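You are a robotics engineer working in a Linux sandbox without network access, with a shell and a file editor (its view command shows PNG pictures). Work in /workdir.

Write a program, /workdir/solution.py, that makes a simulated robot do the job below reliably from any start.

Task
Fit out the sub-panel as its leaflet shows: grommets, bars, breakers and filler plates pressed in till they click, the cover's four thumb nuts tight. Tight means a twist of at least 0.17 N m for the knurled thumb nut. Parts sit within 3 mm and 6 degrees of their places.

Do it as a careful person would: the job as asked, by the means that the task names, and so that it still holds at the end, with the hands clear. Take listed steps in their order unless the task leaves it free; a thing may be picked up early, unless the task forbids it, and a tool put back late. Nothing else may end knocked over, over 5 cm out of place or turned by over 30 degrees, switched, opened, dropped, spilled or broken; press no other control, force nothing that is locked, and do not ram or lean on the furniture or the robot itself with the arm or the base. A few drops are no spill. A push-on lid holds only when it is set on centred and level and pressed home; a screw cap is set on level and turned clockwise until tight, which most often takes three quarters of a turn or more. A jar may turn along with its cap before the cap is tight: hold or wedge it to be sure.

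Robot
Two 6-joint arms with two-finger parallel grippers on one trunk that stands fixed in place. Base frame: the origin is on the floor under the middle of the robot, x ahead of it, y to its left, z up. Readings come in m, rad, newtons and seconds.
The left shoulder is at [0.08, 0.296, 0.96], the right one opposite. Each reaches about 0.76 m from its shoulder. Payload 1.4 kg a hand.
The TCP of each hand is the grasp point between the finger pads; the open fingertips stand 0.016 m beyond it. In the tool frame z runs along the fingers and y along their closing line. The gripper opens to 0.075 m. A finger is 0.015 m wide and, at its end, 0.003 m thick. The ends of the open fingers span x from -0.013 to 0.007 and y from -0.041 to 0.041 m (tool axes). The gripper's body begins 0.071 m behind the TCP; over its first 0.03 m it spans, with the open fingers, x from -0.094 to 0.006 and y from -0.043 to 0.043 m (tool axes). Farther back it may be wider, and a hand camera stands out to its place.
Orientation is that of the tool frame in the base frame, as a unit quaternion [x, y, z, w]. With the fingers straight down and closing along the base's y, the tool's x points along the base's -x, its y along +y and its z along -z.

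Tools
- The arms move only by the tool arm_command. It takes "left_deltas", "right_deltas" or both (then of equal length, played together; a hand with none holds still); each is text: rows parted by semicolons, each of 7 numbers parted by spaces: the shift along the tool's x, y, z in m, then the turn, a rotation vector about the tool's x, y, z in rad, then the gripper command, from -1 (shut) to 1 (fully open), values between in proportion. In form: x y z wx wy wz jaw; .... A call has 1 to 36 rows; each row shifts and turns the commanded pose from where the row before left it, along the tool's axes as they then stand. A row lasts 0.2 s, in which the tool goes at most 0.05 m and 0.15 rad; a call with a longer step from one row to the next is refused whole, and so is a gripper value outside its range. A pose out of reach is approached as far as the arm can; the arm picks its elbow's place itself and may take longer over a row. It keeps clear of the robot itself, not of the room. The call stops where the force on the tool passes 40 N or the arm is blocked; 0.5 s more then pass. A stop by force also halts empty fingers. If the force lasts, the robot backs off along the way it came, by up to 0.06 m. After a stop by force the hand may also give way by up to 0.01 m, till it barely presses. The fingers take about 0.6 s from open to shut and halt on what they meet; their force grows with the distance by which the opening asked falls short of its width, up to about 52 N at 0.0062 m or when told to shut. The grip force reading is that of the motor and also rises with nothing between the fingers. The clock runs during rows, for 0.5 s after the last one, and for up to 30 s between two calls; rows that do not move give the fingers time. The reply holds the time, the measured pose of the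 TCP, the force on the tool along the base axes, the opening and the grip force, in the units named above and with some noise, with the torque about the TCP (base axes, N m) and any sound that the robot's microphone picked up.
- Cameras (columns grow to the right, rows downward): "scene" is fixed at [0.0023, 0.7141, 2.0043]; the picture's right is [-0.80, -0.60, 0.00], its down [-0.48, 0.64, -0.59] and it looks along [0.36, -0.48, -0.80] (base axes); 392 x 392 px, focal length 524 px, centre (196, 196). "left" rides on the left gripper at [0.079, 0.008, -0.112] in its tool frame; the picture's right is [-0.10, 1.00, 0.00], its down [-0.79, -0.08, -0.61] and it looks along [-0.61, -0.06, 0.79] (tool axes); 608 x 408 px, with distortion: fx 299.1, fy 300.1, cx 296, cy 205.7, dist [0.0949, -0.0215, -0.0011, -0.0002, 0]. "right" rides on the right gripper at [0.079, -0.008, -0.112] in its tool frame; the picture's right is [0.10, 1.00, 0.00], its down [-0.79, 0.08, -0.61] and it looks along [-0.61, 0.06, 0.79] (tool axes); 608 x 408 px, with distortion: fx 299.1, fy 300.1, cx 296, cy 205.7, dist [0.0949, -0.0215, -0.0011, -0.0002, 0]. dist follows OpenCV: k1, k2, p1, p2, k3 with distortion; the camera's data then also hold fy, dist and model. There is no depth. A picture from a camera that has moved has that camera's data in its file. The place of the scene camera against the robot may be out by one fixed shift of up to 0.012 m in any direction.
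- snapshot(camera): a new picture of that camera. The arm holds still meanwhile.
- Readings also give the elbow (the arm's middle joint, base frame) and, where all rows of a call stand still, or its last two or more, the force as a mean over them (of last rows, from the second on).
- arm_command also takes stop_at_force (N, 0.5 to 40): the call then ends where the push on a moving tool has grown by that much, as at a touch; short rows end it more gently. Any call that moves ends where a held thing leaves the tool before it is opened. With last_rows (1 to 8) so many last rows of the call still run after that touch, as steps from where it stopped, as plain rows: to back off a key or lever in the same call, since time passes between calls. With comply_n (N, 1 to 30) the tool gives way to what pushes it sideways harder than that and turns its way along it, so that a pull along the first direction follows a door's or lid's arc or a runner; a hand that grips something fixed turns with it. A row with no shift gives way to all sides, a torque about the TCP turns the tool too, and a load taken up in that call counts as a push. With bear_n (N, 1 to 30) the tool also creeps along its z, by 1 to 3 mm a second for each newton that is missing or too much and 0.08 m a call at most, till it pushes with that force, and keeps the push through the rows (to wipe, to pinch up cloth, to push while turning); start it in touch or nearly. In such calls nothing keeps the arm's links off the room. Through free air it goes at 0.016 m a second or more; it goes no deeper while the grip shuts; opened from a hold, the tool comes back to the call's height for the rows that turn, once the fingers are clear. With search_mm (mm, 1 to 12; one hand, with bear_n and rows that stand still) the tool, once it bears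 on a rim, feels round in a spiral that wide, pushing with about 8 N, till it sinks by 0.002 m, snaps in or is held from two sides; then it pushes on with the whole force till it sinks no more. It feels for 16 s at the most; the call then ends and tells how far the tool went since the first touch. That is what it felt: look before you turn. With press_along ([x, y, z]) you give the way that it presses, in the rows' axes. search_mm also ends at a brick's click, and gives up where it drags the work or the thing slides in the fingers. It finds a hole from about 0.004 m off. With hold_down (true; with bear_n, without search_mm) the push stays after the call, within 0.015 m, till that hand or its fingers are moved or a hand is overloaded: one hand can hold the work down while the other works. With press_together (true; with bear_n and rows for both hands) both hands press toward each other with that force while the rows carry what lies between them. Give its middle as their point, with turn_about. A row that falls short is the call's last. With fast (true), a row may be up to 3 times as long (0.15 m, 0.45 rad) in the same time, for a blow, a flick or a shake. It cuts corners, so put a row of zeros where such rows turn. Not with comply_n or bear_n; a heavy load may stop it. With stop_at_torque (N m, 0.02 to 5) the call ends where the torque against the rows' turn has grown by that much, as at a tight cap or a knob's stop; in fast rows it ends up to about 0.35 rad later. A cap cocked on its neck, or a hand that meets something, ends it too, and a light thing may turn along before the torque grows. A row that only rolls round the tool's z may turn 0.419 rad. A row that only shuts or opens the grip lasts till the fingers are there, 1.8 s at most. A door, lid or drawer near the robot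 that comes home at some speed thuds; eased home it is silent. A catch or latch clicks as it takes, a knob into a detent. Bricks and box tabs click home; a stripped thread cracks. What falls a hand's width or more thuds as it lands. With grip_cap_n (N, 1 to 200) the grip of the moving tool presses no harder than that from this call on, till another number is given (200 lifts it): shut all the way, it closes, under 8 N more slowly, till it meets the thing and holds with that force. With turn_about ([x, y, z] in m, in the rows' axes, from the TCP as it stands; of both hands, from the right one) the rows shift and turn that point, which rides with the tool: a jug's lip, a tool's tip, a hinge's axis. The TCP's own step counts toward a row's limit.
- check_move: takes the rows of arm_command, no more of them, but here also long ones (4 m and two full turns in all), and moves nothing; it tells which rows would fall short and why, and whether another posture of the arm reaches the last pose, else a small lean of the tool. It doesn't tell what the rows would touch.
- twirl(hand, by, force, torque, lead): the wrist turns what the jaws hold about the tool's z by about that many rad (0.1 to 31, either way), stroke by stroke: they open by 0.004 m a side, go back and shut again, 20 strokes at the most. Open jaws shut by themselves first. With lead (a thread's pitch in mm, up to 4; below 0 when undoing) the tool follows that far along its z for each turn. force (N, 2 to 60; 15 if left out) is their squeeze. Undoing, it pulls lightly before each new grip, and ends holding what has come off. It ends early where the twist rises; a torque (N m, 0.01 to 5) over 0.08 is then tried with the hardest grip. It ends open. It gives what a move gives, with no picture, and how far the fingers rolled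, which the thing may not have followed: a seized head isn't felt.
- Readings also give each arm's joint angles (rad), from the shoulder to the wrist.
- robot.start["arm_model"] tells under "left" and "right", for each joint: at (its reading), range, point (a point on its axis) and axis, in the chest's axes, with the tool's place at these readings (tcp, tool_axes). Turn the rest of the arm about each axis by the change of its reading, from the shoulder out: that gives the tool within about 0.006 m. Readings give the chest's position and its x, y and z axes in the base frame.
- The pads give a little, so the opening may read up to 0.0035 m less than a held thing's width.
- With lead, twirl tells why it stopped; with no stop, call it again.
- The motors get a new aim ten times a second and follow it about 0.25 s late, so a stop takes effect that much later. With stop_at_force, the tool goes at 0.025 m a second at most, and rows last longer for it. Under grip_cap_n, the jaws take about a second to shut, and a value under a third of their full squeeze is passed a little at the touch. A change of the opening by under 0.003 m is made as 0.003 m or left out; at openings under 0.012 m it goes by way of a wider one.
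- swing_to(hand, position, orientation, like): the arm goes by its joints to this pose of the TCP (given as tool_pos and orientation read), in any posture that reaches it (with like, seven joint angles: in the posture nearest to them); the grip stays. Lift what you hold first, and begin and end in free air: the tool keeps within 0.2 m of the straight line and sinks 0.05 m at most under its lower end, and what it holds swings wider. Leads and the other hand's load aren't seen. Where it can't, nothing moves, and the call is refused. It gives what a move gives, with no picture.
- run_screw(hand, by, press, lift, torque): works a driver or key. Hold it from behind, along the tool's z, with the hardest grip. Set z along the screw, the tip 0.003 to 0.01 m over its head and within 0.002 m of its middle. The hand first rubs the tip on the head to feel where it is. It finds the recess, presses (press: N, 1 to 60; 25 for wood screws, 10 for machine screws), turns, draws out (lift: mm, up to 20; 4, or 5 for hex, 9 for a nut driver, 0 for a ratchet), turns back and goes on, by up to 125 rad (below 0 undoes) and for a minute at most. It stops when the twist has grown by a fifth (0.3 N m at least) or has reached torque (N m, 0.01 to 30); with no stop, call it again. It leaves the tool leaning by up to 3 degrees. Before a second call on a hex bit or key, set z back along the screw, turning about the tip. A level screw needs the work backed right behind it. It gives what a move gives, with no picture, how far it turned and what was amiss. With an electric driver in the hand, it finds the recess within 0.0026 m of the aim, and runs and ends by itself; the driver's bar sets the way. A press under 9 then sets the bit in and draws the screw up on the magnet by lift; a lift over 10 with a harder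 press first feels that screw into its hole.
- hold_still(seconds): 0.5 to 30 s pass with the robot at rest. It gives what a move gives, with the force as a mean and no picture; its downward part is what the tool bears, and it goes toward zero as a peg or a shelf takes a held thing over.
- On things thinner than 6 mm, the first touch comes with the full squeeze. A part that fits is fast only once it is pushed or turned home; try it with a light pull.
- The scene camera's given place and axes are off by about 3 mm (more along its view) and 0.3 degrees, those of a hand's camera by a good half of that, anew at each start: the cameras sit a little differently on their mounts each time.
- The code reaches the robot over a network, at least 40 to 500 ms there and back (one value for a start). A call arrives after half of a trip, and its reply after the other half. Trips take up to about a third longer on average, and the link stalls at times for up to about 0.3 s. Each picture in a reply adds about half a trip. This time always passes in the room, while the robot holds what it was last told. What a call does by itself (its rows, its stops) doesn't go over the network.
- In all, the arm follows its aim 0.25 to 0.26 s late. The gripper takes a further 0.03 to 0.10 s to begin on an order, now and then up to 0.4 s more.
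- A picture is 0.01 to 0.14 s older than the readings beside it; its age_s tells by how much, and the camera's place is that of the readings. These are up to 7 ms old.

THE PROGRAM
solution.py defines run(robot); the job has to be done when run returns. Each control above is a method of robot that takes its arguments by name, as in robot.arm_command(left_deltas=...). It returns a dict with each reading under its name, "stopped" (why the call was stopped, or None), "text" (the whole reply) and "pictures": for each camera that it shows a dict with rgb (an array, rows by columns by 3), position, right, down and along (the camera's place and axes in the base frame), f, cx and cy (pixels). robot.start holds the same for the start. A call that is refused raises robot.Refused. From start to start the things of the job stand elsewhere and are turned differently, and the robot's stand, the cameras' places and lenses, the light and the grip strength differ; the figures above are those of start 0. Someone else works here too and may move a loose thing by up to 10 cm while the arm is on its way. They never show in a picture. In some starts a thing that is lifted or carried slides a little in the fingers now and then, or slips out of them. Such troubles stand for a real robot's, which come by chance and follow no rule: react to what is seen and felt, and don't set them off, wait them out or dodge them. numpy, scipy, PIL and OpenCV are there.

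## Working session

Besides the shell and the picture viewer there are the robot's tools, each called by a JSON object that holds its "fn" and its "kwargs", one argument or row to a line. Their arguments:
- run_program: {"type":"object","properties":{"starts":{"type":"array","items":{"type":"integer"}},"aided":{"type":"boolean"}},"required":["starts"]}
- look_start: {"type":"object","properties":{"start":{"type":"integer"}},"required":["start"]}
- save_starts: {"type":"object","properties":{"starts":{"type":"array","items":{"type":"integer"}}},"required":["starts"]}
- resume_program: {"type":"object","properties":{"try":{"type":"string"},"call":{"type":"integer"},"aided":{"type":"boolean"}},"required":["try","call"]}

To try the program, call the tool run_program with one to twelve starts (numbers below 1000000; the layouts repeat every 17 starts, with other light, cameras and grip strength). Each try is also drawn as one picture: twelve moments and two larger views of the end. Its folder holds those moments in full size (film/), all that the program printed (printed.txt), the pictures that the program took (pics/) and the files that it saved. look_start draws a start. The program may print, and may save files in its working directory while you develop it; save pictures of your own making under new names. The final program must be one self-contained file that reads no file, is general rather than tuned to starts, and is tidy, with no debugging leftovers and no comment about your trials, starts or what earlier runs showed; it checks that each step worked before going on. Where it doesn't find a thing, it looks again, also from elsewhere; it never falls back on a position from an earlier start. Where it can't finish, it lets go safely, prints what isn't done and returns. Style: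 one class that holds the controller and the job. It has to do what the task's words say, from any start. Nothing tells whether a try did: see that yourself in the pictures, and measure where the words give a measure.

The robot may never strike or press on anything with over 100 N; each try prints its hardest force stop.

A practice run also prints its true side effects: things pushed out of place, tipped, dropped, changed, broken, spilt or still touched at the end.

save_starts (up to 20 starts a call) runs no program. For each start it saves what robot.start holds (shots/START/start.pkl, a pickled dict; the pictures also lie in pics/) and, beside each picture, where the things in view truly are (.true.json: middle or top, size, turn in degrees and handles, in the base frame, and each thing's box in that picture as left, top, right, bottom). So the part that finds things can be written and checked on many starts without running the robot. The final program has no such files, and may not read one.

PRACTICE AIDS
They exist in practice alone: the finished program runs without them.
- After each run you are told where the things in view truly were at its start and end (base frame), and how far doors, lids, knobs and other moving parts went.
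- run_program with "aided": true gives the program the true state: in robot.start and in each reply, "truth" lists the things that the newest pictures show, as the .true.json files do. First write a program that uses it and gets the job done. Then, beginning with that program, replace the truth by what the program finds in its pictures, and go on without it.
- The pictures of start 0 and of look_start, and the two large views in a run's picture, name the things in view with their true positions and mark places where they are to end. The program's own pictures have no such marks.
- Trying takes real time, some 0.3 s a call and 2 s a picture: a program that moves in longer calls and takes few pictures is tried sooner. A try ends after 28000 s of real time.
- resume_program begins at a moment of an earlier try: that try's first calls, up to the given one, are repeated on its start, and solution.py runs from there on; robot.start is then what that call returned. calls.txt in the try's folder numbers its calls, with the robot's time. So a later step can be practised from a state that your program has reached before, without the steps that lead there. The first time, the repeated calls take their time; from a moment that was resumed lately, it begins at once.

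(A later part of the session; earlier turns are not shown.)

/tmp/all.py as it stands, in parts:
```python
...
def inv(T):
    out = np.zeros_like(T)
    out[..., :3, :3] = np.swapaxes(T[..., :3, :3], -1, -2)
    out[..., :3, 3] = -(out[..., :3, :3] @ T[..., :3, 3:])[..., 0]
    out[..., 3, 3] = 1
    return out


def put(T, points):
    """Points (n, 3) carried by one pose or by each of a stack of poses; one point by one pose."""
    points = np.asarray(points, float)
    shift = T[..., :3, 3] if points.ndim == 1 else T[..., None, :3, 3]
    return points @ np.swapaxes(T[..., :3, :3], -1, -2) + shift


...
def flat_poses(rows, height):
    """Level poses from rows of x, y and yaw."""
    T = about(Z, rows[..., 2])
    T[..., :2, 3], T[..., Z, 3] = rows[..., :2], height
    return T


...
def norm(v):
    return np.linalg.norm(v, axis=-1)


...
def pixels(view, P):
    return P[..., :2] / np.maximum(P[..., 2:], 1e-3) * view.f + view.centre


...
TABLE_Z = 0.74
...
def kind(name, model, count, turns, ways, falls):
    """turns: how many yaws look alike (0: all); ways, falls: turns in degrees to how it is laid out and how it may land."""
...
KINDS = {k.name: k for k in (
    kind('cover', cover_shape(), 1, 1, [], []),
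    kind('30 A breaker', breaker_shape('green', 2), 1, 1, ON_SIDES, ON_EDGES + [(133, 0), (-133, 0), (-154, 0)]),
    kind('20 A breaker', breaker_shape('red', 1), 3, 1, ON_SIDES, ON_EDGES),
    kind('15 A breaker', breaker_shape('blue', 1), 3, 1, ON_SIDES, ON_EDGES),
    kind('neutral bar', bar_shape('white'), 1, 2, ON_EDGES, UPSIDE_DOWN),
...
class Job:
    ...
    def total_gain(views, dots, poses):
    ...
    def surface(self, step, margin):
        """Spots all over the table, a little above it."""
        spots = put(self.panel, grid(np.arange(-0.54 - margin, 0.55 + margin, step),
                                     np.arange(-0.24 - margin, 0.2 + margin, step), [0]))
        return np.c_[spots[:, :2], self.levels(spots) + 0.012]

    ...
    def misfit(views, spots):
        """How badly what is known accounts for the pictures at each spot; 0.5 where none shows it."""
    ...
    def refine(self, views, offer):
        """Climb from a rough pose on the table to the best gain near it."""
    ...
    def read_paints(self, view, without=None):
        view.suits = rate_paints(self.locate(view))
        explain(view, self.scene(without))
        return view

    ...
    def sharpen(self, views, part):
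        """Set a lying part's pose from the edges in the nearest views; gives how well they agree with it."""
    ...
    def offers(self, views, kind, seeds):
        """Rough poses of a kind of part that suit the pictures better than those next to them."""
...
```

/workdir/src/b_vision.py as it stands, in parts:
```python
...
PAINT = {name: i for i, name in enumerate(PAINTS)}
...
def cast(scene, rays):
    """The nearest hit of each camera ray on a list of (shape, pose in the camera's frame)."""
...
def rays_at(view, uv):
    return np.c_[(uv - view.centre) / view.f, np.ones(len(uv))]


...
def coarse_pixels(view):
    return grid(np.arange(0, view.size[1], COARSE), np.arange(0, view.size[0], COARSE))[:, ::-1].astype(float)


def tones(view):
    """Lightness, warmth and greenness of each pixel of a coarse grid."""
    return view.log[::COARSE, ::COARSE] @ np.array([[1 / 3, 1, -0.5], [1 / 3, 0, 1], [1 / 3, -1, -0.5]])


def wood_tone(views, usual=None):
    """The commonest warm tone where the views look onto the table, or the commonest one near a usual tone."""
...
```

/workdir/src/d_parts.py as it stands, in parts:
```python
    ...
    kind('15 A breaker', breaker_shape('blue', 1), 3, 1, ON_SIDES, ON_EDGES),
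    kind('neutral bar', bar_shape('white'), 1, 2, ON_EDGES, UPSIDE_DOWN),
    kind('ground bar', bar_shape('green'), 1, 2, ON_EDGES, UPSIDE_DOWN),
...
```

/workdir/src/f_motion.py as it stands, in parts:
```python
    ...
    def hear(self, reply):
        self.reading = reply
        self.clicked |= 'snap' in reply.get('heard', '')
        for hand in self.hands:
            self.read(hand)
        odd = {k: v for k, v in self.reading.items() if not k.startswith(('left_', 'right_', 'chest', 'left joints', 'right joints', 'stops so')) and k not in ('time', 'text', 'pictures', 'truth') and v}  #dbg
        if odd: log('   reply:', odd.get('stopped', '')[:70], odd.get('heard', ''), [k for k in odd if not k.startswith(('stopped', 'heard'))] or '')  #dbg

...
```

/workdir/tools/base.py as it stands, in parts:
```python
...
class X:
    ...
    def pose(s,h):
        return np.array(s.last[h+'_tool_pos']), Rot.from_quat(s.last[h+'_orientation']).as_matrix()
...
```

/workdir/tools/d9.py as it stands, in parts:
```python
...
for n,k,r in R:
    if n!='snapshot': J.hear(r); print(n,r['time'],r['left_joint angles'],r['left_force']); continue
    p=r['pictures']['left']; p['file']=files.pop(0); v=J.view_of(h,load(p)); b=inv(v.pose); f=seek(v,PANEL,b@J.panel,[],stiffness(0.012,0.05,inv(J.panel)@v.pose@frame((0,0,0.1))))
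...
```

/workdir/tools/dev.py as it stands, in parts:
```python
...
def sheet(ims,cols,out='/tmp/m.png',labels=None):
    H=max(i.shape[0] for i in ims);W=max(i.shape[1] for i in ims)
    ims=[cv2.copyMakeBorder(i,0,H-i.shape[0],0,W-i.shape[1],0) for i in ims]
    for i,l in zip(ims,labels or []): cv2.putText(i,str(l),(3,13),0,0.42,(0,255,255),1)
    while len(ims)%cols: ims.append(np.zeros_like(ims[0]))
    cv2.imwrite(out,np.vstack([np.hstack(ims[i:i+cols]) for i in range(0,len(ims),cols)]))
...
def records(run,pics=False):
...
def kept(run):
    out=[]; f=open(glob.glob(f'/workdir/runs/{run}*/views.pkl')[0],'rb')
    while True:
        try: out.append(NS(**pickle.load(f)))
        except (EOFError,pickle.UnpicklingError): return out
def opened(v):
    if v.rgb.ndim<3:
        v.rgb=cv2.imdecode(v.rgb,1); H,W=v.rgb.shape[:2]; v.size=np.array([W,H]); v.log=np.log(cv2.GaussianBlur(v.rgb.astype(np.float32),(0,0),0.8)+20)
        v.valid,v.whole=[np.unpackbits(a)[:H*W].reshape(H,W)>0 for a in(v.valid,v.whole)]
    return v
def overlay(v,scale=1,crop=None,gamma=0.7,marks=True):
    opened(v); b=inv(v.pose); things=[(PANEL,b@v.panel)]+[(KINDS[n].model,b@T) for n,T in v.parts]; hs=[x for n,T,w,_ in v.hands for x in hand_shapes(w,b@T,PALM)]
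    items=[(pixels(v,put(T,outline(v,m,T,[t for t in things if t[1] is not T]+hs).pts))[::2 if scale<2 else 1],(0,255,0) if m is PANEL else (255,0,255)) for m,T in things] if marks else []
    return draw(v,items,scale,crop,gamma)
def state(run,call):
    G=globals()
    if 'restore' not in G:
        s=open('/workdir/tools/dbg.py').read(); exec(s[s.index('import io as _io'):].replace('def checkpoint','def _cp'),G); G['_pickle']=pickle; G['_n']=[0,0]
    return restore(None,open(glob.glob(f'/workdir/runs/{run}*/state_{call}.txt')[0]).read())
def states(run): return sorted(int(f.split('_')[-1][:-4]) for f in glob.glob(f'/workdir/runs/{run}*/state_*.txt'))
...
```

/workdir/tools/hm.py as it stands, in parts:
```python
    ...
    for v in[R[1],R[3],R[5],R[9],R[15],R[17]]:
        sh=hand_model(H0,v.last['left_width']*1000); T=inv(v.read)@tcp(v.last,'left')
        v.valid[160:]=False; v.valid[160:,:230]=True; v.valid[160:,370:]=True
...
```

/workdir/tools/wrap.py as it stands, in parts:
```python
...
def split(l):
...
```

View /tmp/m.png

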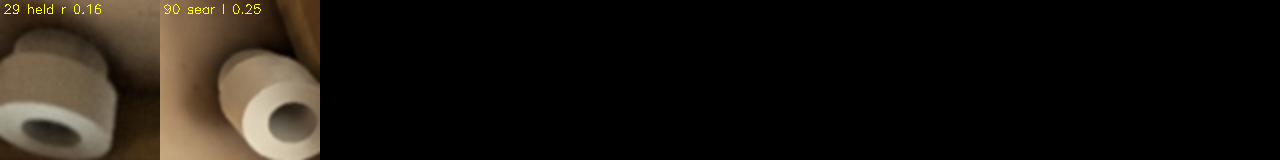

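```bash
cd /workdir; tools/r <<'EOF'
K=kept('047_start103'); P=np.array([0.444,0.013,0.751]); ims=[]; lab=[]
for i,v in enumerate(K):
    if v.call>330: break
    Q=put(inv(v.pose),P)
    if Q[2]<0.05: continue
    opened(v); u=pixels(v,Q)
    if 10<u[0]<v.size[0]-10 and 10<u[1]<v.size[1]-10 and v.valid[int(u[1]),int(u[0])] and norm(Q)<0.55:
        im=cv2.copyMakeBorder(v.rgb,40,40,40,40,0)
        ims.append(cv2.resize(im[int(u[1]):int(u[1])+80,int(u[0]):int(u[0])+80,::-1],None,fx=2,fy=2)); lab.append('%d %s %s %.2f'%(i,v.tag[:4],v.hand[0],norm(Q)))
print(len(ims),K[0].size)
sheet(ims[:40],10,labels=lab[:40])
EOF
```

```text
31 [608 408]
```

View /tmp/m.png

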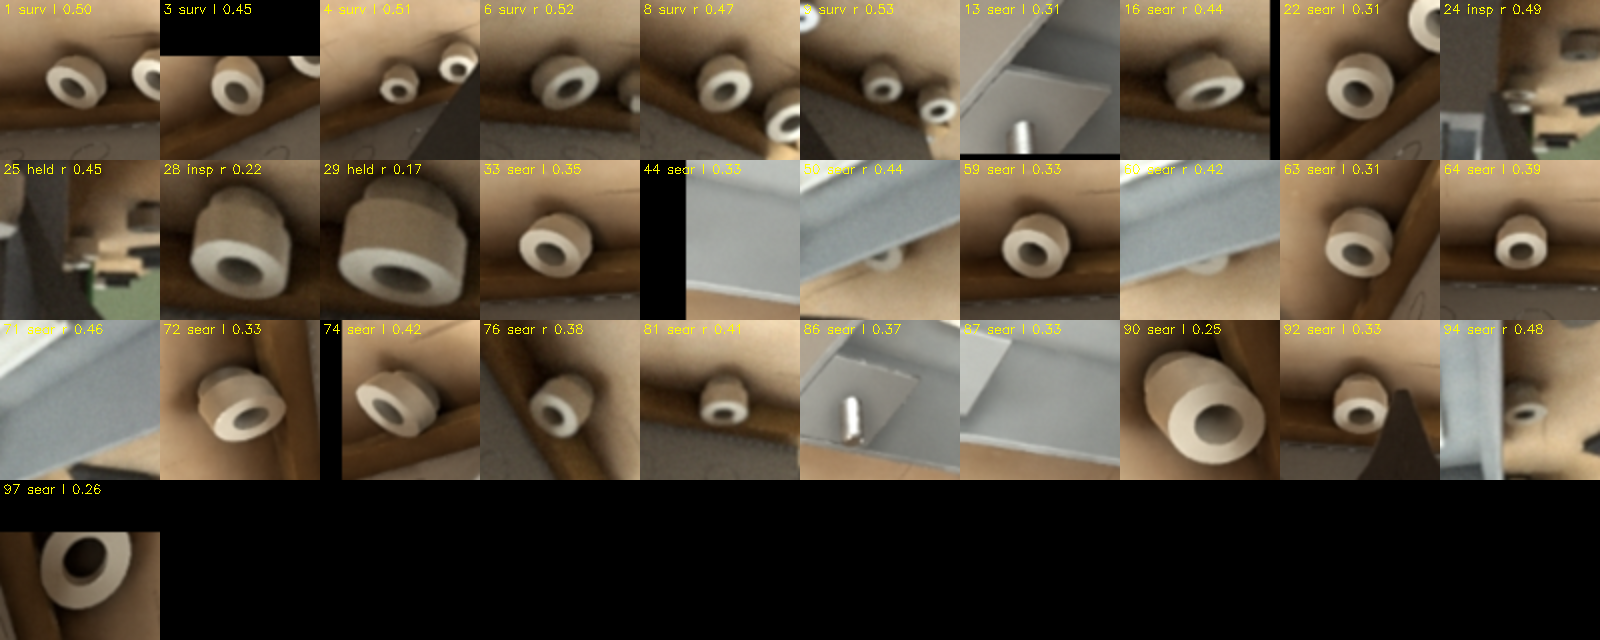

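```bash
cd /workdir; grep -n "^def \|^[A-Z_]* = " src/b_vision.py | tr '\n' ' '; sed -n '/^def wood_tone/,/^def overlap/p' src/b_vision.py | head -120; ls tools | tr '\n' ' '; cat tools/d11.py | cut -c1-250
```

```text
3:PAINTS = dict(wood=(165, 130, 92), board=(140, 100, 50), steel=(128, 128, 130), black=(48, 45, 42), hole=(40, 28, 16), 6:PAINT = {name: i for i, name in enumerate(PAINTS)} 7:ANY = -2 8:COLOURS = [PAINT[name] for name in ('green', 'red', 'blue', 'yellow', 'copper')] 9:TINT = np.log(np.array(list(PAINTS.values()), float) + 20) 10:OPPONENT = np.array([[1 / 3, 1 / 3, 1 / 3], [0.9, -0.9, 0], [0.45, 0.45, -0.9]]) 13:def solid(paint, corners, step=2.5, edges=True): 31:def box(paint, x, y, z, foot=0, top=0, **options): 38:def rod(paint, at, diameter, span, axis=Z, sides=16, **options): 45:def shape(solids): 52:def mirrored(model): 58:def shell(solids, spacing): 69:def gaps(things, pts, far=0.02): 88:def cast(scene, rays): 112:def develop(picture): 127:def pixels(view, P): 131:def rays_at(view, uv): 135:def sample(image, uv): 142:def outline(view, model, T, others=()): 170:def matches(view, marks, uv, reach): 190:def jacobian(view, T, marks): 197:def fit(view, model, T, others=(), prior=None, reaches=(8, 5, 3, 2, 1.5), centre=None): 217:def stiffness(shift, turn, at=np.eye(4)): 225:LOOKS = dict(wood=((-0.05, 0, 0), (0.22, 0.06, 0.015)), board=((-0.34, 0.12, 0.02), (0.2, 0.07, 0.017)), 232:COARSE = 2 235:def coarse_pixels(view): 239:def tones(view): 244:def wood_tone(views, usual=None): 260:def rate_paints(view): 269:def speckles(model, count): 284:def explain(view, scene, afresh=True): 302:def exact_gain(view, model, pose): 309:def gains(view, dots, poses): 322:def edge_gains(view, marks, poses, blur): 332:def stray_edges(view, things): 345:def aspects(view, model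): 352:def edge_votes(view, edges, marks, ways, shows, poses): 367:def seek(view, model, T, others, prior): def wood_tone(views, usual=None):
    """The commonest warm tone where the views look onto the table, or the commonest one near a usual tone."""
    seen = []
    for view in views:
        rays = rays_at(view, coarse_pixels(view)) @ view.pose[:3, :3].T
        spot = view.pose[:3, 3] + rays * ((TABLE_Z - view.pose[Z, 3]) / np.minimum(rays[:, 2:], -1e-3))
        near = (np.abs(spot[:, :2] - (0.42, 0)) < (0.24, 0.55)).all(1) & view.valid[::COARSE, ::COARSE].ravel()
        seen.append(tones(view).reshape(-1, 3)[near])
    seen = np.vstack(seen)
    wood = start = np.quantile(seen, (0.6, 0.85, 0.5), axis=0).diagonal() if usual is None else usual
    for spread in ((1, 0.08, 0.012), (1, 0.06, 0.012), (0.5, 0.06, 0.012), (0.4, 0.05, 0.012), (0.3, 0.05, 0.012)):
        w = np.exp(-0.5 * (((seen - wood) / spread) ** 2).sum(1))
        wood = (w @ seen + 200 * start) / (w.sum() + 200)
    return wood


def rate_paints(view):
    """How well each paint suits each pixel of a coarse grid; the table sets the white balance, and glare has no hue."""
    features = (tones(view) - wood_tone([view], view.hand.wood)).astype(np.float32)
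    trust = np.where(view.log[::COARSE, ::COARSE].max(-1, keepdims=True) > np.log(268), np.float32((1, 0.2, 0.01)), 1)
    suits = np.stack([-2.5 * np.log1p((trust * ((features - mean) / spread) ** 2).sum(-1) / 4) - 0.3 * np.log(spread.prod())
                      for mean, spread in np.array([LOOKS[name] for name in PAINTS], np.float32)], -1)
    return np.maximum(suits - suits.max(-1, keepdims=True), -4).astype(np.float16)


def speckles(model, count):
    """Points spread over a model's open surface: place, normal, paint and the area that each stands for."""
    random, rows = np.random.default_rng(0), []
    areas = [norm(np.cross(s.faces[:, 1] - s.faces[:, 0], s.faces[:, 2] - s.faces[:, 0])) / 2 for s in model.solids]
    worth = [4 if s.paint in COLOURS else 1 for s in model.solids]
    for s, area, k in zip(model.solids, areas, worth):
        n = int(np.ceil(count * k * area.sum() / sum(a.sum() for a in areas)))
        which = np.searchsorted(np.cumsum(area) / area.sum(), (np.arange(n) + 0.5) / n)
        pts = np.einsum('nk,nki->ni', random.dirichlet((1, 1, 1), n), s.faces[which])
        above = pts + s.normals[which] * 4e-4
        free = np.all([(above @ o.planes[:, :3].T + o.planes[:, 3]).max(1) > 0 for o in model.solids], 0)
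        rows.append(np.c_[pts, s.normals[which], np.full(n, s.paint), np.full(n, area.sum() / n)][free])
    return np.vstack(rows)


def explain(view, scene, afresh=True):
    """Note on a view's coarse grid the depth of the known things (shape, pose) and how well their paints suit it."""
    size = view.suits.shape[:2]
    if afresh:
        view.depth, view.known = np.float32(9) * view.valid[::COARSE, ::COARSE], view.suits[..., 0].astype(np.float32)
        view.depth[[0, -1]] = view.depth[:, [0, -1]] = 0
    for model, T in scene:
        T = inv(view.pose) @ T
        corners = put(T, model.corners)
        uv = pixels(view, corners) / COARSE if corners[:, Z].min() > 0.01 else np.array([(0, 0), view.size])
        (u0, v0), (u1, v1) = (np.clip(limit, 0, size[::-1]).astype(int) for limit in (uv.min(0), uv.max(0) + 2))
        v, u = grid(np.arange(v0, v1), np.arange(u0, u1)).T
        hit = cast([(model, T)], rays_at(view, np.c_[u, v] * COARSE))
        near = (hit.thing >= 0) & (hit.depth < view.depth[v, u])
        v, u = v[near], u[near]
        view.depth[v, u], view.known[v, u] = hit.depth[near], view.suits[v, u, hit.paint[near]]


def exact_gain(view, model, pose):
    """How much better a view is explained with one more thing in it."""
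    trial = NS(**{**vars(view), 'depth': view.depth.copy(), 'known': view.known.copy()})
    explain(trial, [(model, pose)], afresh=False)
    return (trial.known - view.known).sum()


def gains(view, dots, poses):
    """For each pose: how much better the picture is explained with the thing there, and the pixels seen."""
    T = (inv(view.pose) @ poses).astype(np.float32)
    dots = dots.astype(np.float32)
    P = T[:, :3, :3] @ dots[:, :3].T + T[:, :3, 3:]
    facing = -(np.einsum('nji,nj->ni', T[:, :3, :3], T[:, :3, 3]) @ dots[:, 3:6].T + (dots[:, :3] * dots[:, 3:6]).sum(1))
    depth = np.maximum(P[:, Z], 0.01)
    u, v = (((P[:, i] / depth * view.f + view.centre[i]) / COARSE + 0.5).clip(0, view.depth.shape[1 - i] - 1).astype(int)
            for i in (X, Y))
    area = np.maximum(facing, 0) * dots[:, 7] * view.f ** 2 / depth ** 3 * (depth < view.depth[v, u] + 0.003)
    return (area * (view.suits[v, u, dots[:, 6].astype(int)] - view.known[v, u])).sum(1), area.sum(1)


def edge_gains(view, marks, poses, blur):
    """For each pose in the camera's frame: how much of the expected edges the picture shows there."""
    soft = cv2.GaussianBlur(view.log, (0, 0), blur) @ OPPONENT.T.astype(np.float32)
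    use = np.arange(len(marks.idx))[::len(marks.idx) // 200 + 1]
    size, uv = norm(marks.step[use]), pixels(view, put(poses, marks.pts[use]))
    step = sample(soft, uv + blur * marks.normal[use]) - sample(soft, uv - blur * marks.normal[use])
    agree = np.where(size > 0.45, (step * marks.step[use]).sum(-1) / (size + 1e-9), np.abs(step[..., 0]))
    return np.sqrt((agree * sample(view.valid.astype(np.float32), uv)).clip(0, 0.25)).sum(-1) / max(len(use), 1)


def stray_edges(view, things):
    """A view's edges that these things do not account for, as vectors at twice their angle: crossing edges cancel."""
    hit = cast([(model, inv(view.pose) @ T) for model, T in things], rays_at(view, coarse_pixels(view)))
    faces = np.c_[hit.paint, hit.normal, 30 * hit.depth].reshape(*view.depth.shape, -1)
    known = cv2.resize(cv2.morphologyEx(faces, cv2.MORPH_GRADIENT, np.ones((3, 3))).max(-1), view.size) > 0.5
    du, dv = np.gradient((view.log - cv2.GaussianBlur(view.log, (0, 0), 3)) @ OPPONENT.T, axis=(1, 0))
    sharp = np.sum(np.multiply((du, dv), np.gradient(view.log @ OPPONENT.T, axis=(1, 0))), (0, 3)) > 0
    doubled = ((du + 1j * dv) ** 2).sum(-1)
    thin = cv2.Canny(np.int16(1000 * du), np.int16(1000 * dv), 6, 10, L2gradient=True) > 0
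    doubled *= (thin & sharp & view.valid & ~known) / (np.abs(doubled) + 0.015 ** 2)
    return np.dstack([doubled.real, doubled.imag]).astype(np.float32)


def aspects(view, model):
    """Ways from which to see a model, and for each of them which of its marks show."""
    poses = frame((0, 0, 0.25), Rotation.random(200, random_state=1).as_rotvec()) @ frame(-model.corners.mean(0))
    clear = NS(**{**vars(view), 'valid': np.ones_like(view.valid)})
    return -poses[:, Z, :3], np.array([np.isin(np.arange(len(model.marks)), outline(clear, model, T).idx) for T in poses])


def edge_votes(view, edges, marks, ways, shows, poses):
    """For each pose: how far these edges run along the marks that show, less a toll on the marks' length."""
    T, marks = (inv(view.pose) @ poses).astype(np.float32), marks.astype(np.float32)
    P, D = T[:, :3, :3] @ marks[:, :3].T + T[:, :3, 3:], T[:, :3, :3] @ marks[:, 3:6].T
    depth = np.maximum(P[:, 2:], 0.01)
    rays = P[:, :2] / depth
    uv = (rays * view.f + view.centre[:, None]).swapaxes(1, 2)
    du, dv = ((D[:, :2] - rays * D[:, 2:]) / depth).swapaxes(0, 1)
    found, length = sample(edges, uv), np.hypot(du, dv) + 1e-6
    seen = shows[((inv(T)[:, :3, 3] - marks[:, :3].mean(0)) @ ways.T).argmax(1)]
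    seen &= depth[:, 0] < sample(view.depth, uv / COARSE) + 0.003
    agreement = (found[..., 0] * (dv ** 2 - du ** 2) - found[..., 1] * 2 * du * dv) / length
a1.py arm.py ba.py ba2.py base.py base2.py build.py c1.py c10.py c11.py c2.py c3.py c4.py c5.py c6.py c7.py c8.py c9.py cal3.py cal4.py calfit.py clumsy.py clumsy2.py crop.py d1.py d10.py d11.py d12.py d2.py d3.py d4.py d5.py d6.py d7.py d8.py d9.py dbg.py dev.py dn.py dry.py ed.py exp.py full.py full2.py h1.py h2.py h3.py h4.py h5.py h6.py h7.py held.py hm.py hm2.py hm3.py hm4.py hm5.py k1.py k2.py k3.py k4.py kin.py lf.py lg lint.py mont.py p1.py p2.py p3.py p4.py p5.py panel_new.py par pm.py prof r res.py retune.py rs seg sg show.py stats.py t1.py t10.py t11.py t12.py t2.py t3.py t4.py t5.py t6.py t7.py t8.py t9.py tr.py tune.py u1.py u2.py u3.py u4.py u5.py u6.py u7.py vis.py wrap.py x1.py x2.py x3.py # detector test over all surveys (16 views), with the current calibration code
from c1 import *
from d1 import compare,tkind,NAMES
RUNS=[r.split('/')[-1] for p in('034','037','041') for r in sorted(glob.glob(f'/workdir/runs/{p}_*'))]
def truths(run,n):
    out=[];c=0
    for name,k,r in records(run):
        c+=name=='snapshot'
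        if c>n: break
        for t in r.get('truth',[]):
            if (t['name'] in NAMES or t['name'] in KINDS) and not any(o['name']==t['name'] and norm(np.subtract(o['centre'],t['centre']))<0.005 for o in out): out.append(t)
    return out
def data(run,n=16):
    J,V=survey_views(run,n); f=f'/workdir/data/cal4_{run}_{n}.pkl'
    for h in J.hands: h.wood=wood_tone([v for v in V[:10] if v.hand is h])
    if os.path.exists(f): J.panel,J.hands[0].errors,J.hands[1].errors,TR=pickle.load(open(f,'rb'))
    else:
        J.survey_panel(V[:10])
        for v in V[10:]:
            c=len(J.sightings); J.check_panel(J.locate(v))
            if len(J.sightings)>c: J.calibrate()
        TR=truths(run,n); pickle.dump((J.panel,J.hands[0].errors,J.hands[1].errors,TR),open(f,'wb'))
    for v in V: J.locate(v)
    return J,V,TR
if __name__=='__main__':
  for run in eval(sys.argv[1]):
    J,V,TR=data(run); t=time.time()
    J.find_parts(V); out,err=compare(J,TR)
    print(run[9:],'%.0fs'%(time.time()-t),len(J.parts),'/',len(TR),'err %.1f %.1f'%(np.mean(err),np.max(err)),*['%.2f/%.0f'%(min([p.score for p in J.parts if p.kind in f],default=0),min([p.merit for p in J.parts if p.kind in f],default=0)) for f in F
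    for o in out[:5]: print('    ',o)
```

```bash
cd /workdir; cat > tools/v1.py <<'EOF'
from dev import *
def views_of(J,K,idx):
    out=[]
    for i in idx:
        v=opened(K[i]); v.hand=J.hands[v.hand=='right'] if isinstance(v.hand,str) else v.hand; out.append(v)
    J.locate=lambda v:v
    return out
def stages_at(J,V,kind,P):
    for v in V: J.read_paints(v)
    spots=J.surface(0.007,0.04); near=spots[norm((spots-P)[:,:2])<0.012]
    print('misfit',J.misfit(V,near).round(2))
    off=J.offers(V,kind,near[:,:2]); print('offers',[(round(o.merit),kind.rests.index(o.rest) if any(o.rest is r for r in kind.rests) else -1) for o in off][:8])
    for rest in kind.rests:
        best=None
        for yaw in np.arange(0,6.28/max(rest.turns,1),0.3) if rest.turns else [0]:
            o=NS(kind=kind,rest=rest,pose=flat_poses(np.r_[P[:2],yaw],TABLE_Z)@rest.pose); J.refine(V,o)
            if best is None or o.merit>best.merit: best=o
        o=best; m=o.merit; s=J.sharpen(V,o)
        print('rest odds',rest.odds,'refined %.0f score %.2f gain %.0f'%(m,s,J.total_gain(V,rest.dots,o.pose[None])[0]),put(o.pose,kind.middle).round(3))
EOF
sed -n '225,243p' src/b_vision.py; tools/r <<'EOF'
from v1 import *
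run='047_start103'; K=kept(run); print(states(run)[:6]); J=state(run,states(run)[0]); V=views_of(J,K,range(24))
P=np.array([0.444,0.013,0.751]); stages_at(J,V,KINDS['grommet'],P)
for v in V:
    Q=put(inv(v.pose),P+(0,0,0.0))
    u=pixels(v,Q)
    if Q[2]>0 and 10<u[0]<598 and 10<u[1]<398 and norm(Q)<0.55 and v.valid[int(u[1]),int(u[0])]:
        k=KINDS['grommet']; T=flat_poses(np.r_[P[:2],0],TABLE_Z)@k.rests[0].pose
        hit=cast([(k.model,inv(v.pose)@T)],rays_at(v,coarse_pixels(v))); f=(tones(v)-wood_tone([v],v.hand.wood)).reshape(-1,3)
        top=(hit.thing>=0)&(hit.normal@v.pose[2,:3]>0.9); side=(hit.thing>=0)&~top
        print(v.hand.name,'%.2f'%norm(Q),'top',np.median(f[top&(hit.paint!=PAINT['hole'])],0).round(2),'side',np.median(f[side],0).round(2),np.unique(hit.paint[hit.thing>=0]))
print(PAINT)
EOF
```

```text
LOOKS = dict(wood=((-0.05, 0, 0), (0.22, 0.06, 0.015)), board=((-0.34, 0.12, 0.02), (0.2, 0.07, 0.017)),
             steel=((-0.1, -0.33, -0.025), (0.34, 0.08, 0.013)), black=((-0.55, -0.32, -0.022), (0.42, 0.1, 0.013)),
             hole=((-1.3, 0.1, -0.01), (0.25, 0.15, 0.035)), copper=((-0.1, 0.35, -0.06), (0.35, 0.18, 0.035)),
             white=((0.42, -0.28, -0.013), (0.3, 0.07, 0.012)), metal=((0.2, -0.33, -0.02), (0.28, 0.07, 0.012)),
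             green=((-0.45, -0.33, 0.33), (0.5, 0.14, 0.12)), red=((-0.2, 0.42, -0.35), (0.45, 0.26, 0.11)),
             blue=((-0.15, -0.97, -0.08), (0.4, 0.25, 0.035)), brass=((0, 0.37, 0.16), (0.4, 0.12, 0.05)),
             yellow=((0, 0.55, 0.23), (0.27, 0.22, 0.08)), hand=((-0.8, -0.2, -0.02), (0.25, 0.09, 0.015)))
COARSE = 2


def coarse_pixels(view):
    return grid(np.arange(0, view.size[1], COARSE), np.arange(0, view.size[0], COARSE))[:, ::-1].astype(float)


def tones(view):
    """Lightness, warmth and greenness of each pixel of a coarse grid."""
    return view.log[::COARSE, ::COARSE] @ np.array([[1 / 3, 1, -0.5], [1 / 3, 0, 1], [1 / 3, -1, -0.5]])


[58, 67, 102, 115, 151, 323]
misfit [1.03 1.72 0.83 2.38 2.11 1.87 3.09 3.17 1.74]
offers [(522, 0)]
rest odds 1 refined -1307 score 0.89 gain -2211 [0.443 0.012 0.751]
left 0.50 top [-0.35 -0.15 -0.02] side [-0.5  -0.04 -0.02] [3 6]
left 0.45 top [-0.12 -0.16 -0.01] side [-0.1  -0.03 -0.  ] [3 6]
left 0.51 top [-0.46 -0.12 -0.02] side [-0.56 -0.   -0.01] [3 6]
right 0.52 top [-0.23 -0.24 -0.01] side [-0.27 -0.1  -0.01] [3 6]
right 0.47 top [-0.1  -0.22 -0.01] side [-0.18 -0.07 -0.01] [3 6]
right 0.53 top [-0.33 -0.24 -0.01] side [-0.35 -0.1  -0.01] [3 6]
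left 0.31 top [-0.19 -0.31 -0.03] side [-0.54 -0.35 -0.02] [3 6]
right 0.44 top [-0.27 -0.26 -0.01] side [-0.37 -0.08 -0.01] [3 6]
left 0.31 top [-0.33 -0.14 -0.01] side [-0.41 -0.06 -0.01] [3 6]
{'wood': 0, 'board': 1, 'steel': 2, 'black': 3, 'hole': 4, 'copper': 5, 'white': 6, 'metal': 7, 'green': 8, 'red': 9, 'blue': 10, 'brass': 11, 'yellow': 12, 'hand': 13}
```

```bash
cd /workdir; grep  "found\|SEARCH\|FORGET" runs/047_start100/log.txt | head -28 | cut -c1-100 | awk '{printf "%s | ",$0}' | fold -w 230; echo; tools/r <<'EOF'
from v1 import *
run='047_start100'; K=kept(run); print(states(run)[:8]); J=state(run,states(run)[0]); V=views_of(J,K,range(24))
P=np.array([0.306,0.283,0.751]); stages_at(J,V,KINDS['neutral bar'],P)
ims=[];lab=[]
for i,v in enumerate(V):
    Q=put(inv(v.pose),P); u=pixels(v,Q)
    if Q[2]>0 and 10<u[0]<598 and 10<u[1]<398 and norm(Q)<0.6 and v.valid[int(u[1]),int(u[0])]:
        im=cv2.copyMakeBorder(v.rgb,80,80,80,80,0)
        ims.append(im[int(u[1]):int(u[1])+160,int(u[0]):int(u[0])+160,::-1].copy()); lab.append('%d %s %.2f'%(i,v.hand.name[0],norm(Q)))
sheet(ims,8,labels=lab)
print([(p.kind.name,put(p.pose,p.kind.middle).round(3)) for p in J.parts if norm(put(p.pose,p.kind.middle)-P)<0.1])
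EOF
```

```text
[24 41] SEARCH 6 None ['cover', '30 A breaker', '20 A breaker', '15 A breaker', 'neutral bar', 'grou | [38 91] found cover [ 0.383 -0.392  0.751] 0.56 170343 | [38 91] found 15 A breaker [0.55  0.512 0.752] 0.68 44368 | [38 91] fo
und 15 A breaker [0.386 0.244 0.752] 0.62 31134 | [38 91] found 20 A breaker [0.235 0.475 0.752] 0.56 29119 | [38 91] found 15 A breaker [0.526 0.357 0.752] 0.59 21156 | [38 91] found 30 A breaker [0.417 0.364 0.778] 0.56 13153 | 
[38 91] found 20 A breaker [0.502 0.426 0.778] 0.62 1428 | [38 91] found filler plate [0.34  0.491 0.75 ] 0.62 10753 | [38 91] found ground bar [0.412 0.486 0.748] 0.58 9380 | [38 91] found filler plate [0.234 0.376 0.75 ] 0.70 78
83 | [38 91] found thumb nut [ 0.258 -0.138  0.748] 0.70 1863 | [38 91] found thumb nut [ 0.272 -0.063  0.748] 0.77 1764 | [38 91] found grommet [0.251 0.043 0.751] 0.66 1757 | [38 91] found thumb nut [0.289 0.191 0.748] 0.65 1191
 | [38 91] found grommet [0.227 0.232 0.751] 0.58 998 | [38 91] found thumb nut [0.312 0.397 0.748] 0.55 498 | [38 91] found grommet [0.57  0.173 0.751] 0.82 65 | [38 91] SEARCH 4 None ['20 A breaker', 'neutral bar'] | [49 149] SE
ARCH 4 None ['20 A breaker', 'neutral bar'] | [60 198] found 20 A breaker [0.51  0.262 0.778] 0.64 7573 | [350 734] FORGET grommet [0.57  0.173 0.751] | [350 734] SEARCH 2 [0.5696851  0.17340157 0.7506    ] ['neutral bar', 'gromme
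t'] | [374 797] FORGET grommet [0.57  0.176 0.751] | [374 797] SEARCH 3 [array([0.57004776, 0.17631818, 0.75071771])] ['neutral bar', 'grommet'] | [427 944] FORGET grommet [0.571 0.246 0.753] | [427 944] SEARCH 3 [0.57083869 0.246
26655 0.75329236] ['neutral bar', 'grommet'] | [584 1243] SEARCH 8 None ['neutral bar'] | 
[60, 69, 112, 126, 206, 309, 347, 547]
misfit [1.46 1.4  1.03 1.86 1.51 1.76 1.81 1.57]Traceback (most recent call last):
  File "/workdir/tools/_tmp18875.py", line 4, in <module>
    P=np.array([0.306,0.283,0.751]); stages_at(J,V,KINDS['neutral bar'],P)
                                     ~~~~~~~~~^^^^^^^^^^^^^^^^^^^^^^^^^^^^
  File "/workdir/tools/v1.py", line 12, in stages_at
    off=J.offers(V,kind,near[:,:2]); print('offers',[(round(o.merit),kind.rests.index(o.rest) if any(o.rest is r for r in kind.rests) else -1) for o in off][:8])
                                                                     ~~~~~~~~~~~~~~~~^^^^^^^^
ValueError: The truth value of an array with more than one element is ambiguous. Use a.any() or a.all()
```

View /tmp/m.png

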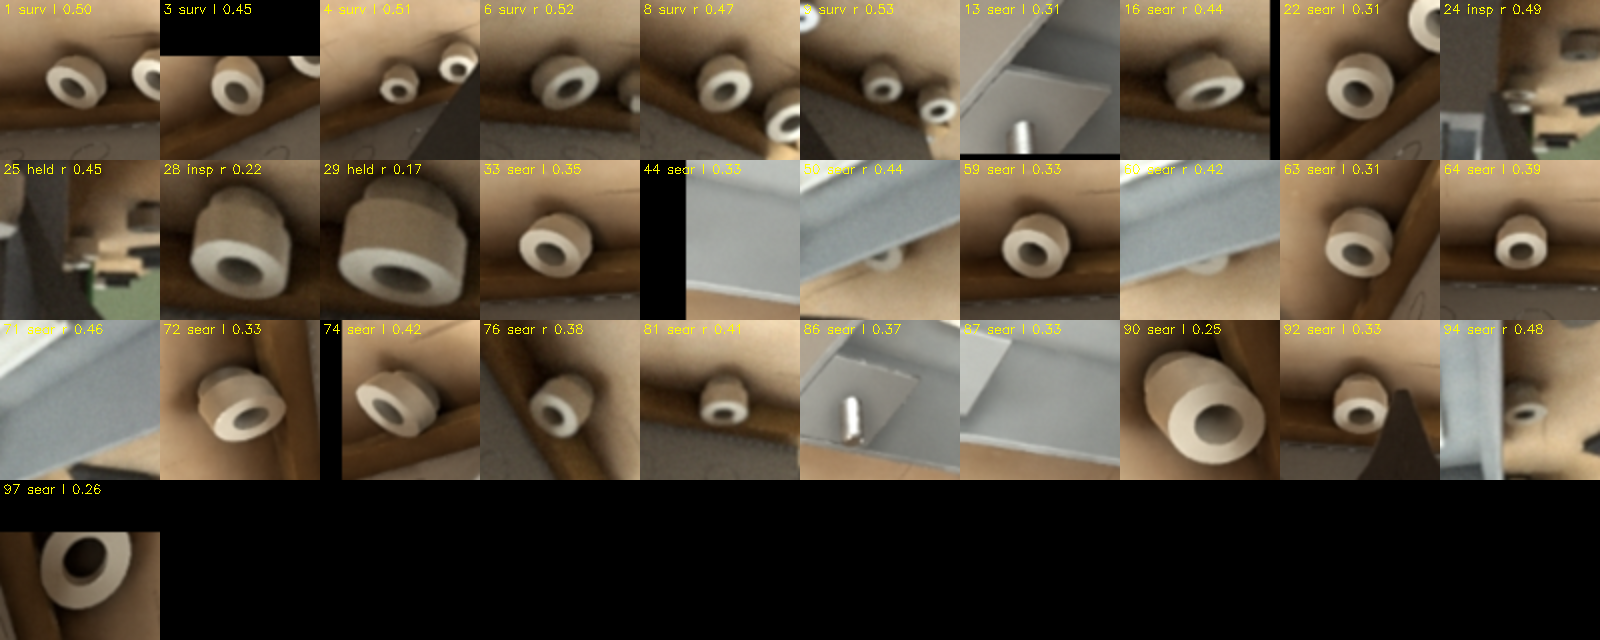

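```bash
cd /workdir; sed -i 's/,kind.rests.index(o.rest) if any(o.rest is r for r in kind.rests) else -1)/,[o.rest is r for r in kind.rests].index(True))/' tools/v1.py; tools/r <<'EOF'
from v1 import *
run='047_start100'; K=kept(run); J=state(run,states(run)[0]); V=views_of(J,K,range(24))
P=np.array([0.306,0.283,0.751]); stages_at(J,V,KINDS['neutral bar'],P)
ims=[];lab=[]
for i,v in enumerate(V):
    Q=put(inv(v.pose),P); u=pixels(v,Q)
    if Q[2]>0 and 10<u[0]<598 and 10<u[1]<398 and norm(Q)<0.6 and v.valid[int(u[1]),int(u[0])]:
        im=cv2.copyMakeBorder(v.rgb,80,80,80,80,0)
        ims.append(im[int(u[1]):int(u[1])+160,int(u[0]):int(u[0])+160,::-1].copy()); lab.append('%d %s %.2f'%(i,v.hand.name[0],norm(Q)))
sheet(ims,8,labels=lab)
print([(p.kind.name,put(p.pose,p.kind.middle).round(3)) for p in J.parts if norm(put(p.pose,p.kind.middle)-P)<0.1])
EOF
tools/sg 047_start100 439 495 >/dev/null; awk -F'[][ ]' '$2>=441 && $2<=463 || $2>=836 && $2<=866' runs/047_start100/log.txt | grep -v "view\|found\|panel" | cut -c1-130
```

```text
misfit [1.46 1.4  1.03 1.86 1.51 1.76 1.81 1.57]
offers [(11839, 0), (2808, 1), (235, 2)]
rest odds 1 refined 12482 score 0.60 gain 11150 [0.307 0.281 0.751]
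rest odds 1 refined 6589 score 0.30 gain 5753 [0.308 0.282 0.748]
rest odds 1 refined 5150 score 0.33 gain -202 [0.304 0.279 0.748]
[('15 A breaker', array([0.386, 0.244, 0.752])), ('thumb nut', array([0.289, 0.191, 0.748])), ('grommet', array([0.227, 0.232, 0.751]))]
[441 999]    recheck 15 A breaker 0.63 221/858 [ 1.2  4.  -1.9] [1. 1. 8.]
[441 999]    recheck 20 A breaker 0.67 241/858 [ 0.4  4.  -0.1] [-1. -0. 10.]
[441 999]    recheck grommet 0.49 44/512 [-1.4  0.5 -0.3] [ 0.  0. -0.]
[441 999]    identify 20 A breaker [    0.  -908.  -717. -1320.]
[442 1002]    reply:   ['head pan, tilt']
[443 1002]    reply:   ['head pan, tilt']
[444 1003]    reply:   ['head pan, tilt']
[445 1004]    reply:   ['head pan, tilt']
[446 1005]    reply:   ['head pan, tilt']
[447 1006]    reply:   ['head pan, tilt']
[447 1006]    settle 2.3/-0 1.8/-1 1.5/1 1.6/1 1.6/1 0.8/2 [-0.1 -0.8  1.6]
[448 1008]    reply:   ['head pan, tilt']
[448 1008]    settle 0.2/0 [-0.  -0.2  0.4]
[449 1009]    reply:   ['head pan, tilt']
[449 1009]    closed 24.5 of 24.3 55.3
[450 1011]    reply:   ['head pan, tilt']
[451 1011]    held 0.64 151 [ 0.3 -0.3 -1.  -2.3  5.5 -6.3]
[451 1011]    travel left way 1 room 0 knots 3 ends [14. 16.]
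[452 1016]    reply:   ['head pan, tilt']
[453 1018]    reply:   ['head pan, tilt']
[454 1019]    reply:   ['head pan, tilt']
[454 1019] SETBACK hole 3 the hand has met something
[454 1019]    travel left way 2 room 0 knots 3 ends [16. 16.]
[455 1024]    reply:   ['head pan, tilt']
[456 1026]    reply:   ['head pan, tilt']
[457 1028]    reply:   ['head pan, tilt']
[458 1028]    reply:   ['head pan, tilt']
[459 1030]    reply:   ['head pan, tilt']
[459 1030]    settle 3.4/-0 2.5/-2 2.1/-3 2.0/-1 [-1.9  0.6 -1.5]
[460 1031]    reply:   ['head pan, tilt']
[461 1032]    reply:   ['head pan, tilt']
[462 1035]    reply:   ['head pan, tilt']
[463 1035]    recheck 20 A breaker 0.60 218/858 [-0.5  0.3  0.4] [-0.  0.  3.]
[463 1035] pick grommet left depth 2 value 0.03 then hand over ease 0.64 [0.568 0.241 0.754]
[463 1035] ASIDE 20 A breaker left value 0.97 extra 0 [0.502 0.269 0.778]
[463 1035]    travel left way 0 room 0 knots 1 ends [16. 16.]
[836 2158]    reply:   ['head pan, tilt']
[837 2158]    reply:   ['head pan, tilt']
[838 2159]    reply:   ['head pan, tilt']
[838 2159]    settle 1.7/1 1.3/1 1.3/1 1.3/1 [-0.1  1.3  0.5]
[839 2160]    reply:   ['head pan, tilt']
[839 2160]    closed 9.8 of 10.6 56.5
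[840 2162]    reply:   ['head pan, tilt']
[841 2162]    held 0.72 104 [-0.1 -0.4 -0.1 -1.1 -0.1 -8.6]
[841 2162] stand left depth 1 value 0.47
[841 2162]    travel left way 1 room 0 knots 3 ends [16. 16.]
[842 2167]    reply:   ['head pan, tilt']
[843 2170]    reply:   ['head pan, tilt']
[844 2171]    reply:   ['head pan, tilt']
[844 2171] SETBACK the white seat the hand has met something
[844 2171] SEARCH 8 None ['20 A breaker', '15 A breaker']
[844 2171]    travel left way 0 room 0 knots 1 ends [16.  9.]
[845 2175]    reply:   ['head pan, tilt']
[845 2175]    travel right way 0 room 0 knots 1 ends [16. 16.]
[846 2178]    reply:   ['head pan, tilt']
[847 2178]    travel right way 0 room 0 knots 1 ends [16. 16.]
[848 2183]    reply:   ['head pan, tilt']
[849 2183]    travel right way 0 room 0 knots 1 ends [16. 16.]
[850 2188]    reply:   ['head pan, tilt']
[851 2188]    travel right way 0 room 0 knots 1 ends [16. 16.]
[852 2195]    reply:   ['head pan, tilt']
[853 2195]    travel right way 0 room 0 knots 1 ends [16. 16.]
[854 2200]    reply:   ['head pan, tilt']
[855 2200]    travel right way 0 room 0 knots 1 ends [16. 16.]
[856 2207]    reply:   ['head pan, tilt']
[857 2207]    travel right way 0 room 0 knots 1 ends [16. 16.]
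[858 2214]    reply:   ['head pan, tilt']
[859 2214]    travel right way 0 room 0 knots 1 ends [16. 16.]
[860 2221]    reply:   ['head pan, tilt']
[861 2221] stand left depth 1 value 0.47
[861 2221]    travel right way 0 room 0 knots 1 ends [16. 16.]
[862 2243]    reply:   ['head pan, tilt']
[862 2243]    travel left way 0 room 0 knots 1 ends [16. 16.]
[863 2246]    reply:   ['head pan, tilt']
[864 2248]    reply:   ['head pan, tilt']
[865 2249]    reply:   ['head pan, tilt']
[865 2249] SETBACK the white seat the hand has met something
[865 2249] RESULT 3 neutral bar the white seat False tries 7 cpu 462
[865 2249]    travel left way 1 room 0 knots 3 ends [16. 16.]
[866 2253]    reply:   ['head pan, tilt']
```

View /tmp/m.png

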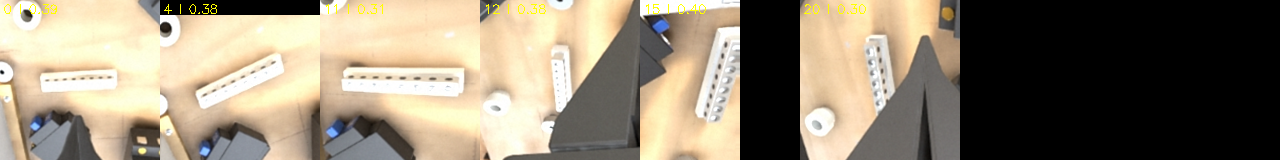

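```bash
cd /workdir; sed -i "s/'left joints', 'right joints', 'stops so')/'left joints', 'right joints', 'stops so', 'head')/" src/f_motion.py; tools/r <<'EOF'
from v1 import *
run='047_start100'; R=records(run)
for a,b in ((451,462),(478,490),(841,845),(862,872)):
    for i in range(a,b):
        n,k,r=R[i]
        if 'left_deltas' in k: print(i,len(k['left_deltas'].split(';')),r['left_tool_pos'],r['left_force'],r['left_width'],end=' | ')
    print()
F=np.array([norm(np.array(r['left_force'])) for n,k,r in R if 'left_deltas' in k]); print(np.percentile(F,[50,75,90,97]))
K=kept(run); J=state(run,states(run)[0]); V=views_of(J,K,range(24))
for v in V: J.read_paints(v)
spots=J.surface(0.007,0.04); seeds=spots[J.misfit(V,spots)>1,:2]; print(len(seeds),len(spots))
O=J.offers(V,KINDS['neutral bar'],seeds); O.sort(key=lambda o:-o.merit)
print(len(O),[i for i,o in enumerate(O) if norm(put(o.pose,o.kind.middle)[:2]-(0.306,0.283))<0.01][:3],[(round(o.merit),*put(o.pose,o.kind.middle)[:2].round(2).tolist()) for o in O[:100:8]])
EOF
```

```text
452 19 [0.3175, 0.3173, 0.8301] [-1.0, -0.6, -0.7] 0.0245 | 453 8 [0.3201, 0.3175, 0.7998] [-4.6, -0.8, 18.8] 0.0245 | 454 1 [0.3186, 0.3177, 0.8007] [-0.6, -0.6, -0.5] 0.0245 | 455 20 [0.4962, 0.2739, 0.827] [-3.1, 0.3, -0.7] 0.0245 | 456 7 [0.4994, 0.2727, 0.7833] [0.2, -0.2, 0.5] 0.0245 | 457 5 [0.4971, 0.2724, 0.781] [6.1, 1.1, -2.1] 0.0245 | 458 1 [0.4954, 0.2706, 0.7804] [0.6, 0.7, -1.8] 0.0245 | 459 5 [0.4957, 0.2722, 0.7818] [-0.6, 0.0, -1.6] 0.0245 | 460 5 [0.4999, 0.2707, 0.7777] [0.4, -0.3, 0.7] 0.0245 | 461 1 [0.4996, 0.2706, 0.7777] [-1.1, -0.3, 1.0] 0.0346 | 
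478 7 [0.3205, 0.3135, 0.8318] [-0.8, 1.4, 15.1] 0.0454 | 479 7 [0.3205, 0.3126, 0.8318] [-1.2, 0.7, 14.3] 0.0454 | 480 7 [0.3207, 0.313, 0.8318] [-0.1, 0.5, 15.1] 0.0454 | 481 7 [0.3208, 0.3129, 0.8318] [-0.2, 1.4, 14.9] 0.0454 | 482 7 [0.3212, 0.3133, 0.8319] [-0.5, 1.1, 15.4] 0.0454 | 483 7 [0.3213, 0.3128, 0.8317] [-1.1, 0.3, 14.9] 0.0454 | 484 7 [0.3214, 0.3129, 0.8317] [0.7, 2.1, 15.4] 0.0454 | 485 12 [0.3226, 0.3121, 0.8307] [-2.4, 1.8, 23.7] 0.0454 | 486 1 [0.3216, 0.3119, 0.8321] [-2.0, -1.0, -0.4] 0.0454 | 487 21 [0.4967, 0.2712, 0.8594] [-3.4, 0.0, -0.9] 0.0454 | 488 7 [0.5003, 0.2701, 0.8179] [-0.6, 0.4, 0.0] 0.0454 | 489 5 [0.4976, 0.2702, 0.815] [3.6, -0.2, -1.7] 0.0454 | 
842 18 [0.4847, 0.4294, 0.8322] [-4.9, -0.6, 5.4] 0.0098 | 843 9 [0.4851, 0.4308, 0.8291] [-8.2, -2.1, 27.9] 0.0098 | 844 2 [0.485, 0.4291, 0.8325] [-6.5, -2.5, 2.9] 0.0098 | 
863 16 [0.48, 0.4331, 0.8195] [-3.4, -0.2, 0.1] 0.0098 | 864 7 [0.4823, 0.4345, 0.8157] [-4.1, -1.1, 19.2] 0.0098 | 865 1 [0.4804, 0.4336, 0.8183] [-3.7, -0.8, -1.1] 0.0098 | 866 15 [0.5267, 0.2657, 0.8215] [-0.6, 0.3, 1.0] 0.0098 | 867 8 [0.5249, 0.2658, 0.7737] [1.0, 0.5, 1.0] 0.0098 | 868 5 [0.525, 0.266, 0.7683] [-0.8, 0.1, 3.2] 0.0098 | 869 1 [0.5265, 0.2661, 0.7685] [0.2, 0.1, 2.0] 0.0209 | 870 8 [0.5239, 0.2662, 0.8012] [0.4, 0.4, -1.6] 0.0209 | 
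[2.36008474 3.560196   5.11034745 9.0291462 ]
2978 12600
1211 [54, 833] [(23730, 0.6, -0.19), (17229, 0.62, -0.18), (15580, 0.62, -0.16), (13815, 0.61, -0.04), (12811, 0.64, -0.15), (12455, 0.62, -0.32), (12204, 0.6, -0.29), (11756, 0.66, -0.13), (11638, 0.62, -0.13), (11324, 0.63, -0.16), (11189, 0.61, -0.13), (10934, 0.66, -0.12), (10695, 0.64, -0.43)]
```

```bash
cd /workdir
tools/sg 047_start102 1740 2090 | fold -w 220 | cut -c1-220 | head -30; tools/r <<'EOF'
run='047_start102'; K=kept(run); R=records(run)
sel=[(i,v) for i,v in enumerate(K) if 1750<=v.call<=2060 and v.tag not in('search',)]
print([(i,v.call,v.tag) for i,v in sel])
sheet([cv2.resize(overlay(v,1,marks=False),None,fx=0.5,fy=0.5,interpolation=cv2.INTER_AREA) for i,v in sel[:30]],6,labels=['%d %d %s'%(i,v.call,v.tag) for i,v in sel[:30]])
last=None
for i in range(1700,2100):
    t=[(np.round(x['centre'],3).tolist()) for x in R[i][2].get('truth',[]) if 'filler' in x['name']]
    if t and t!=last: print(i,t,end=' | '); last=t
EOF
```

```text
[(136, 1771, 'inspect'), (137, 1786, 'held'), (138, 1788, 'hover'), (139, 1790, 'hover'), (140, 1797, 'stood'), (141, 1799, 'inspect'), (142, 1807, 'held'), (143, 1809, 'hover'), (144, 1819, 'hover'), (145, 1842, 'hover'), (146, 1853, 'hover'), (147, 1868, 'hover'), (148, 1883, 'hover'), (149, 1896, 'hover'), (150, 1910, 'hover'), (151, 1920, 'hover'), (152, 1948, 'hover'), (153, 1958, 'hover'), (154, 1968, 'hover'), (155, 1979, 'hover'), (159, 1997, 'inspect'), (160, 2006, 'held'), (161, 2013, 'stood'), (162, 2016, 'inspect'), (163, 2022, 'held'), (164, 2024, 'hover'), (165, 2028, 'hover')]Traceback (most recent call last):
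  File "/workdir/tools/sg", line 28, in <module>
    if w=='down': s='dn '+s.split('|')[-2].strip()
                          ~~~~~~~~~~~~^^^^
IndexError: list index out of range
```

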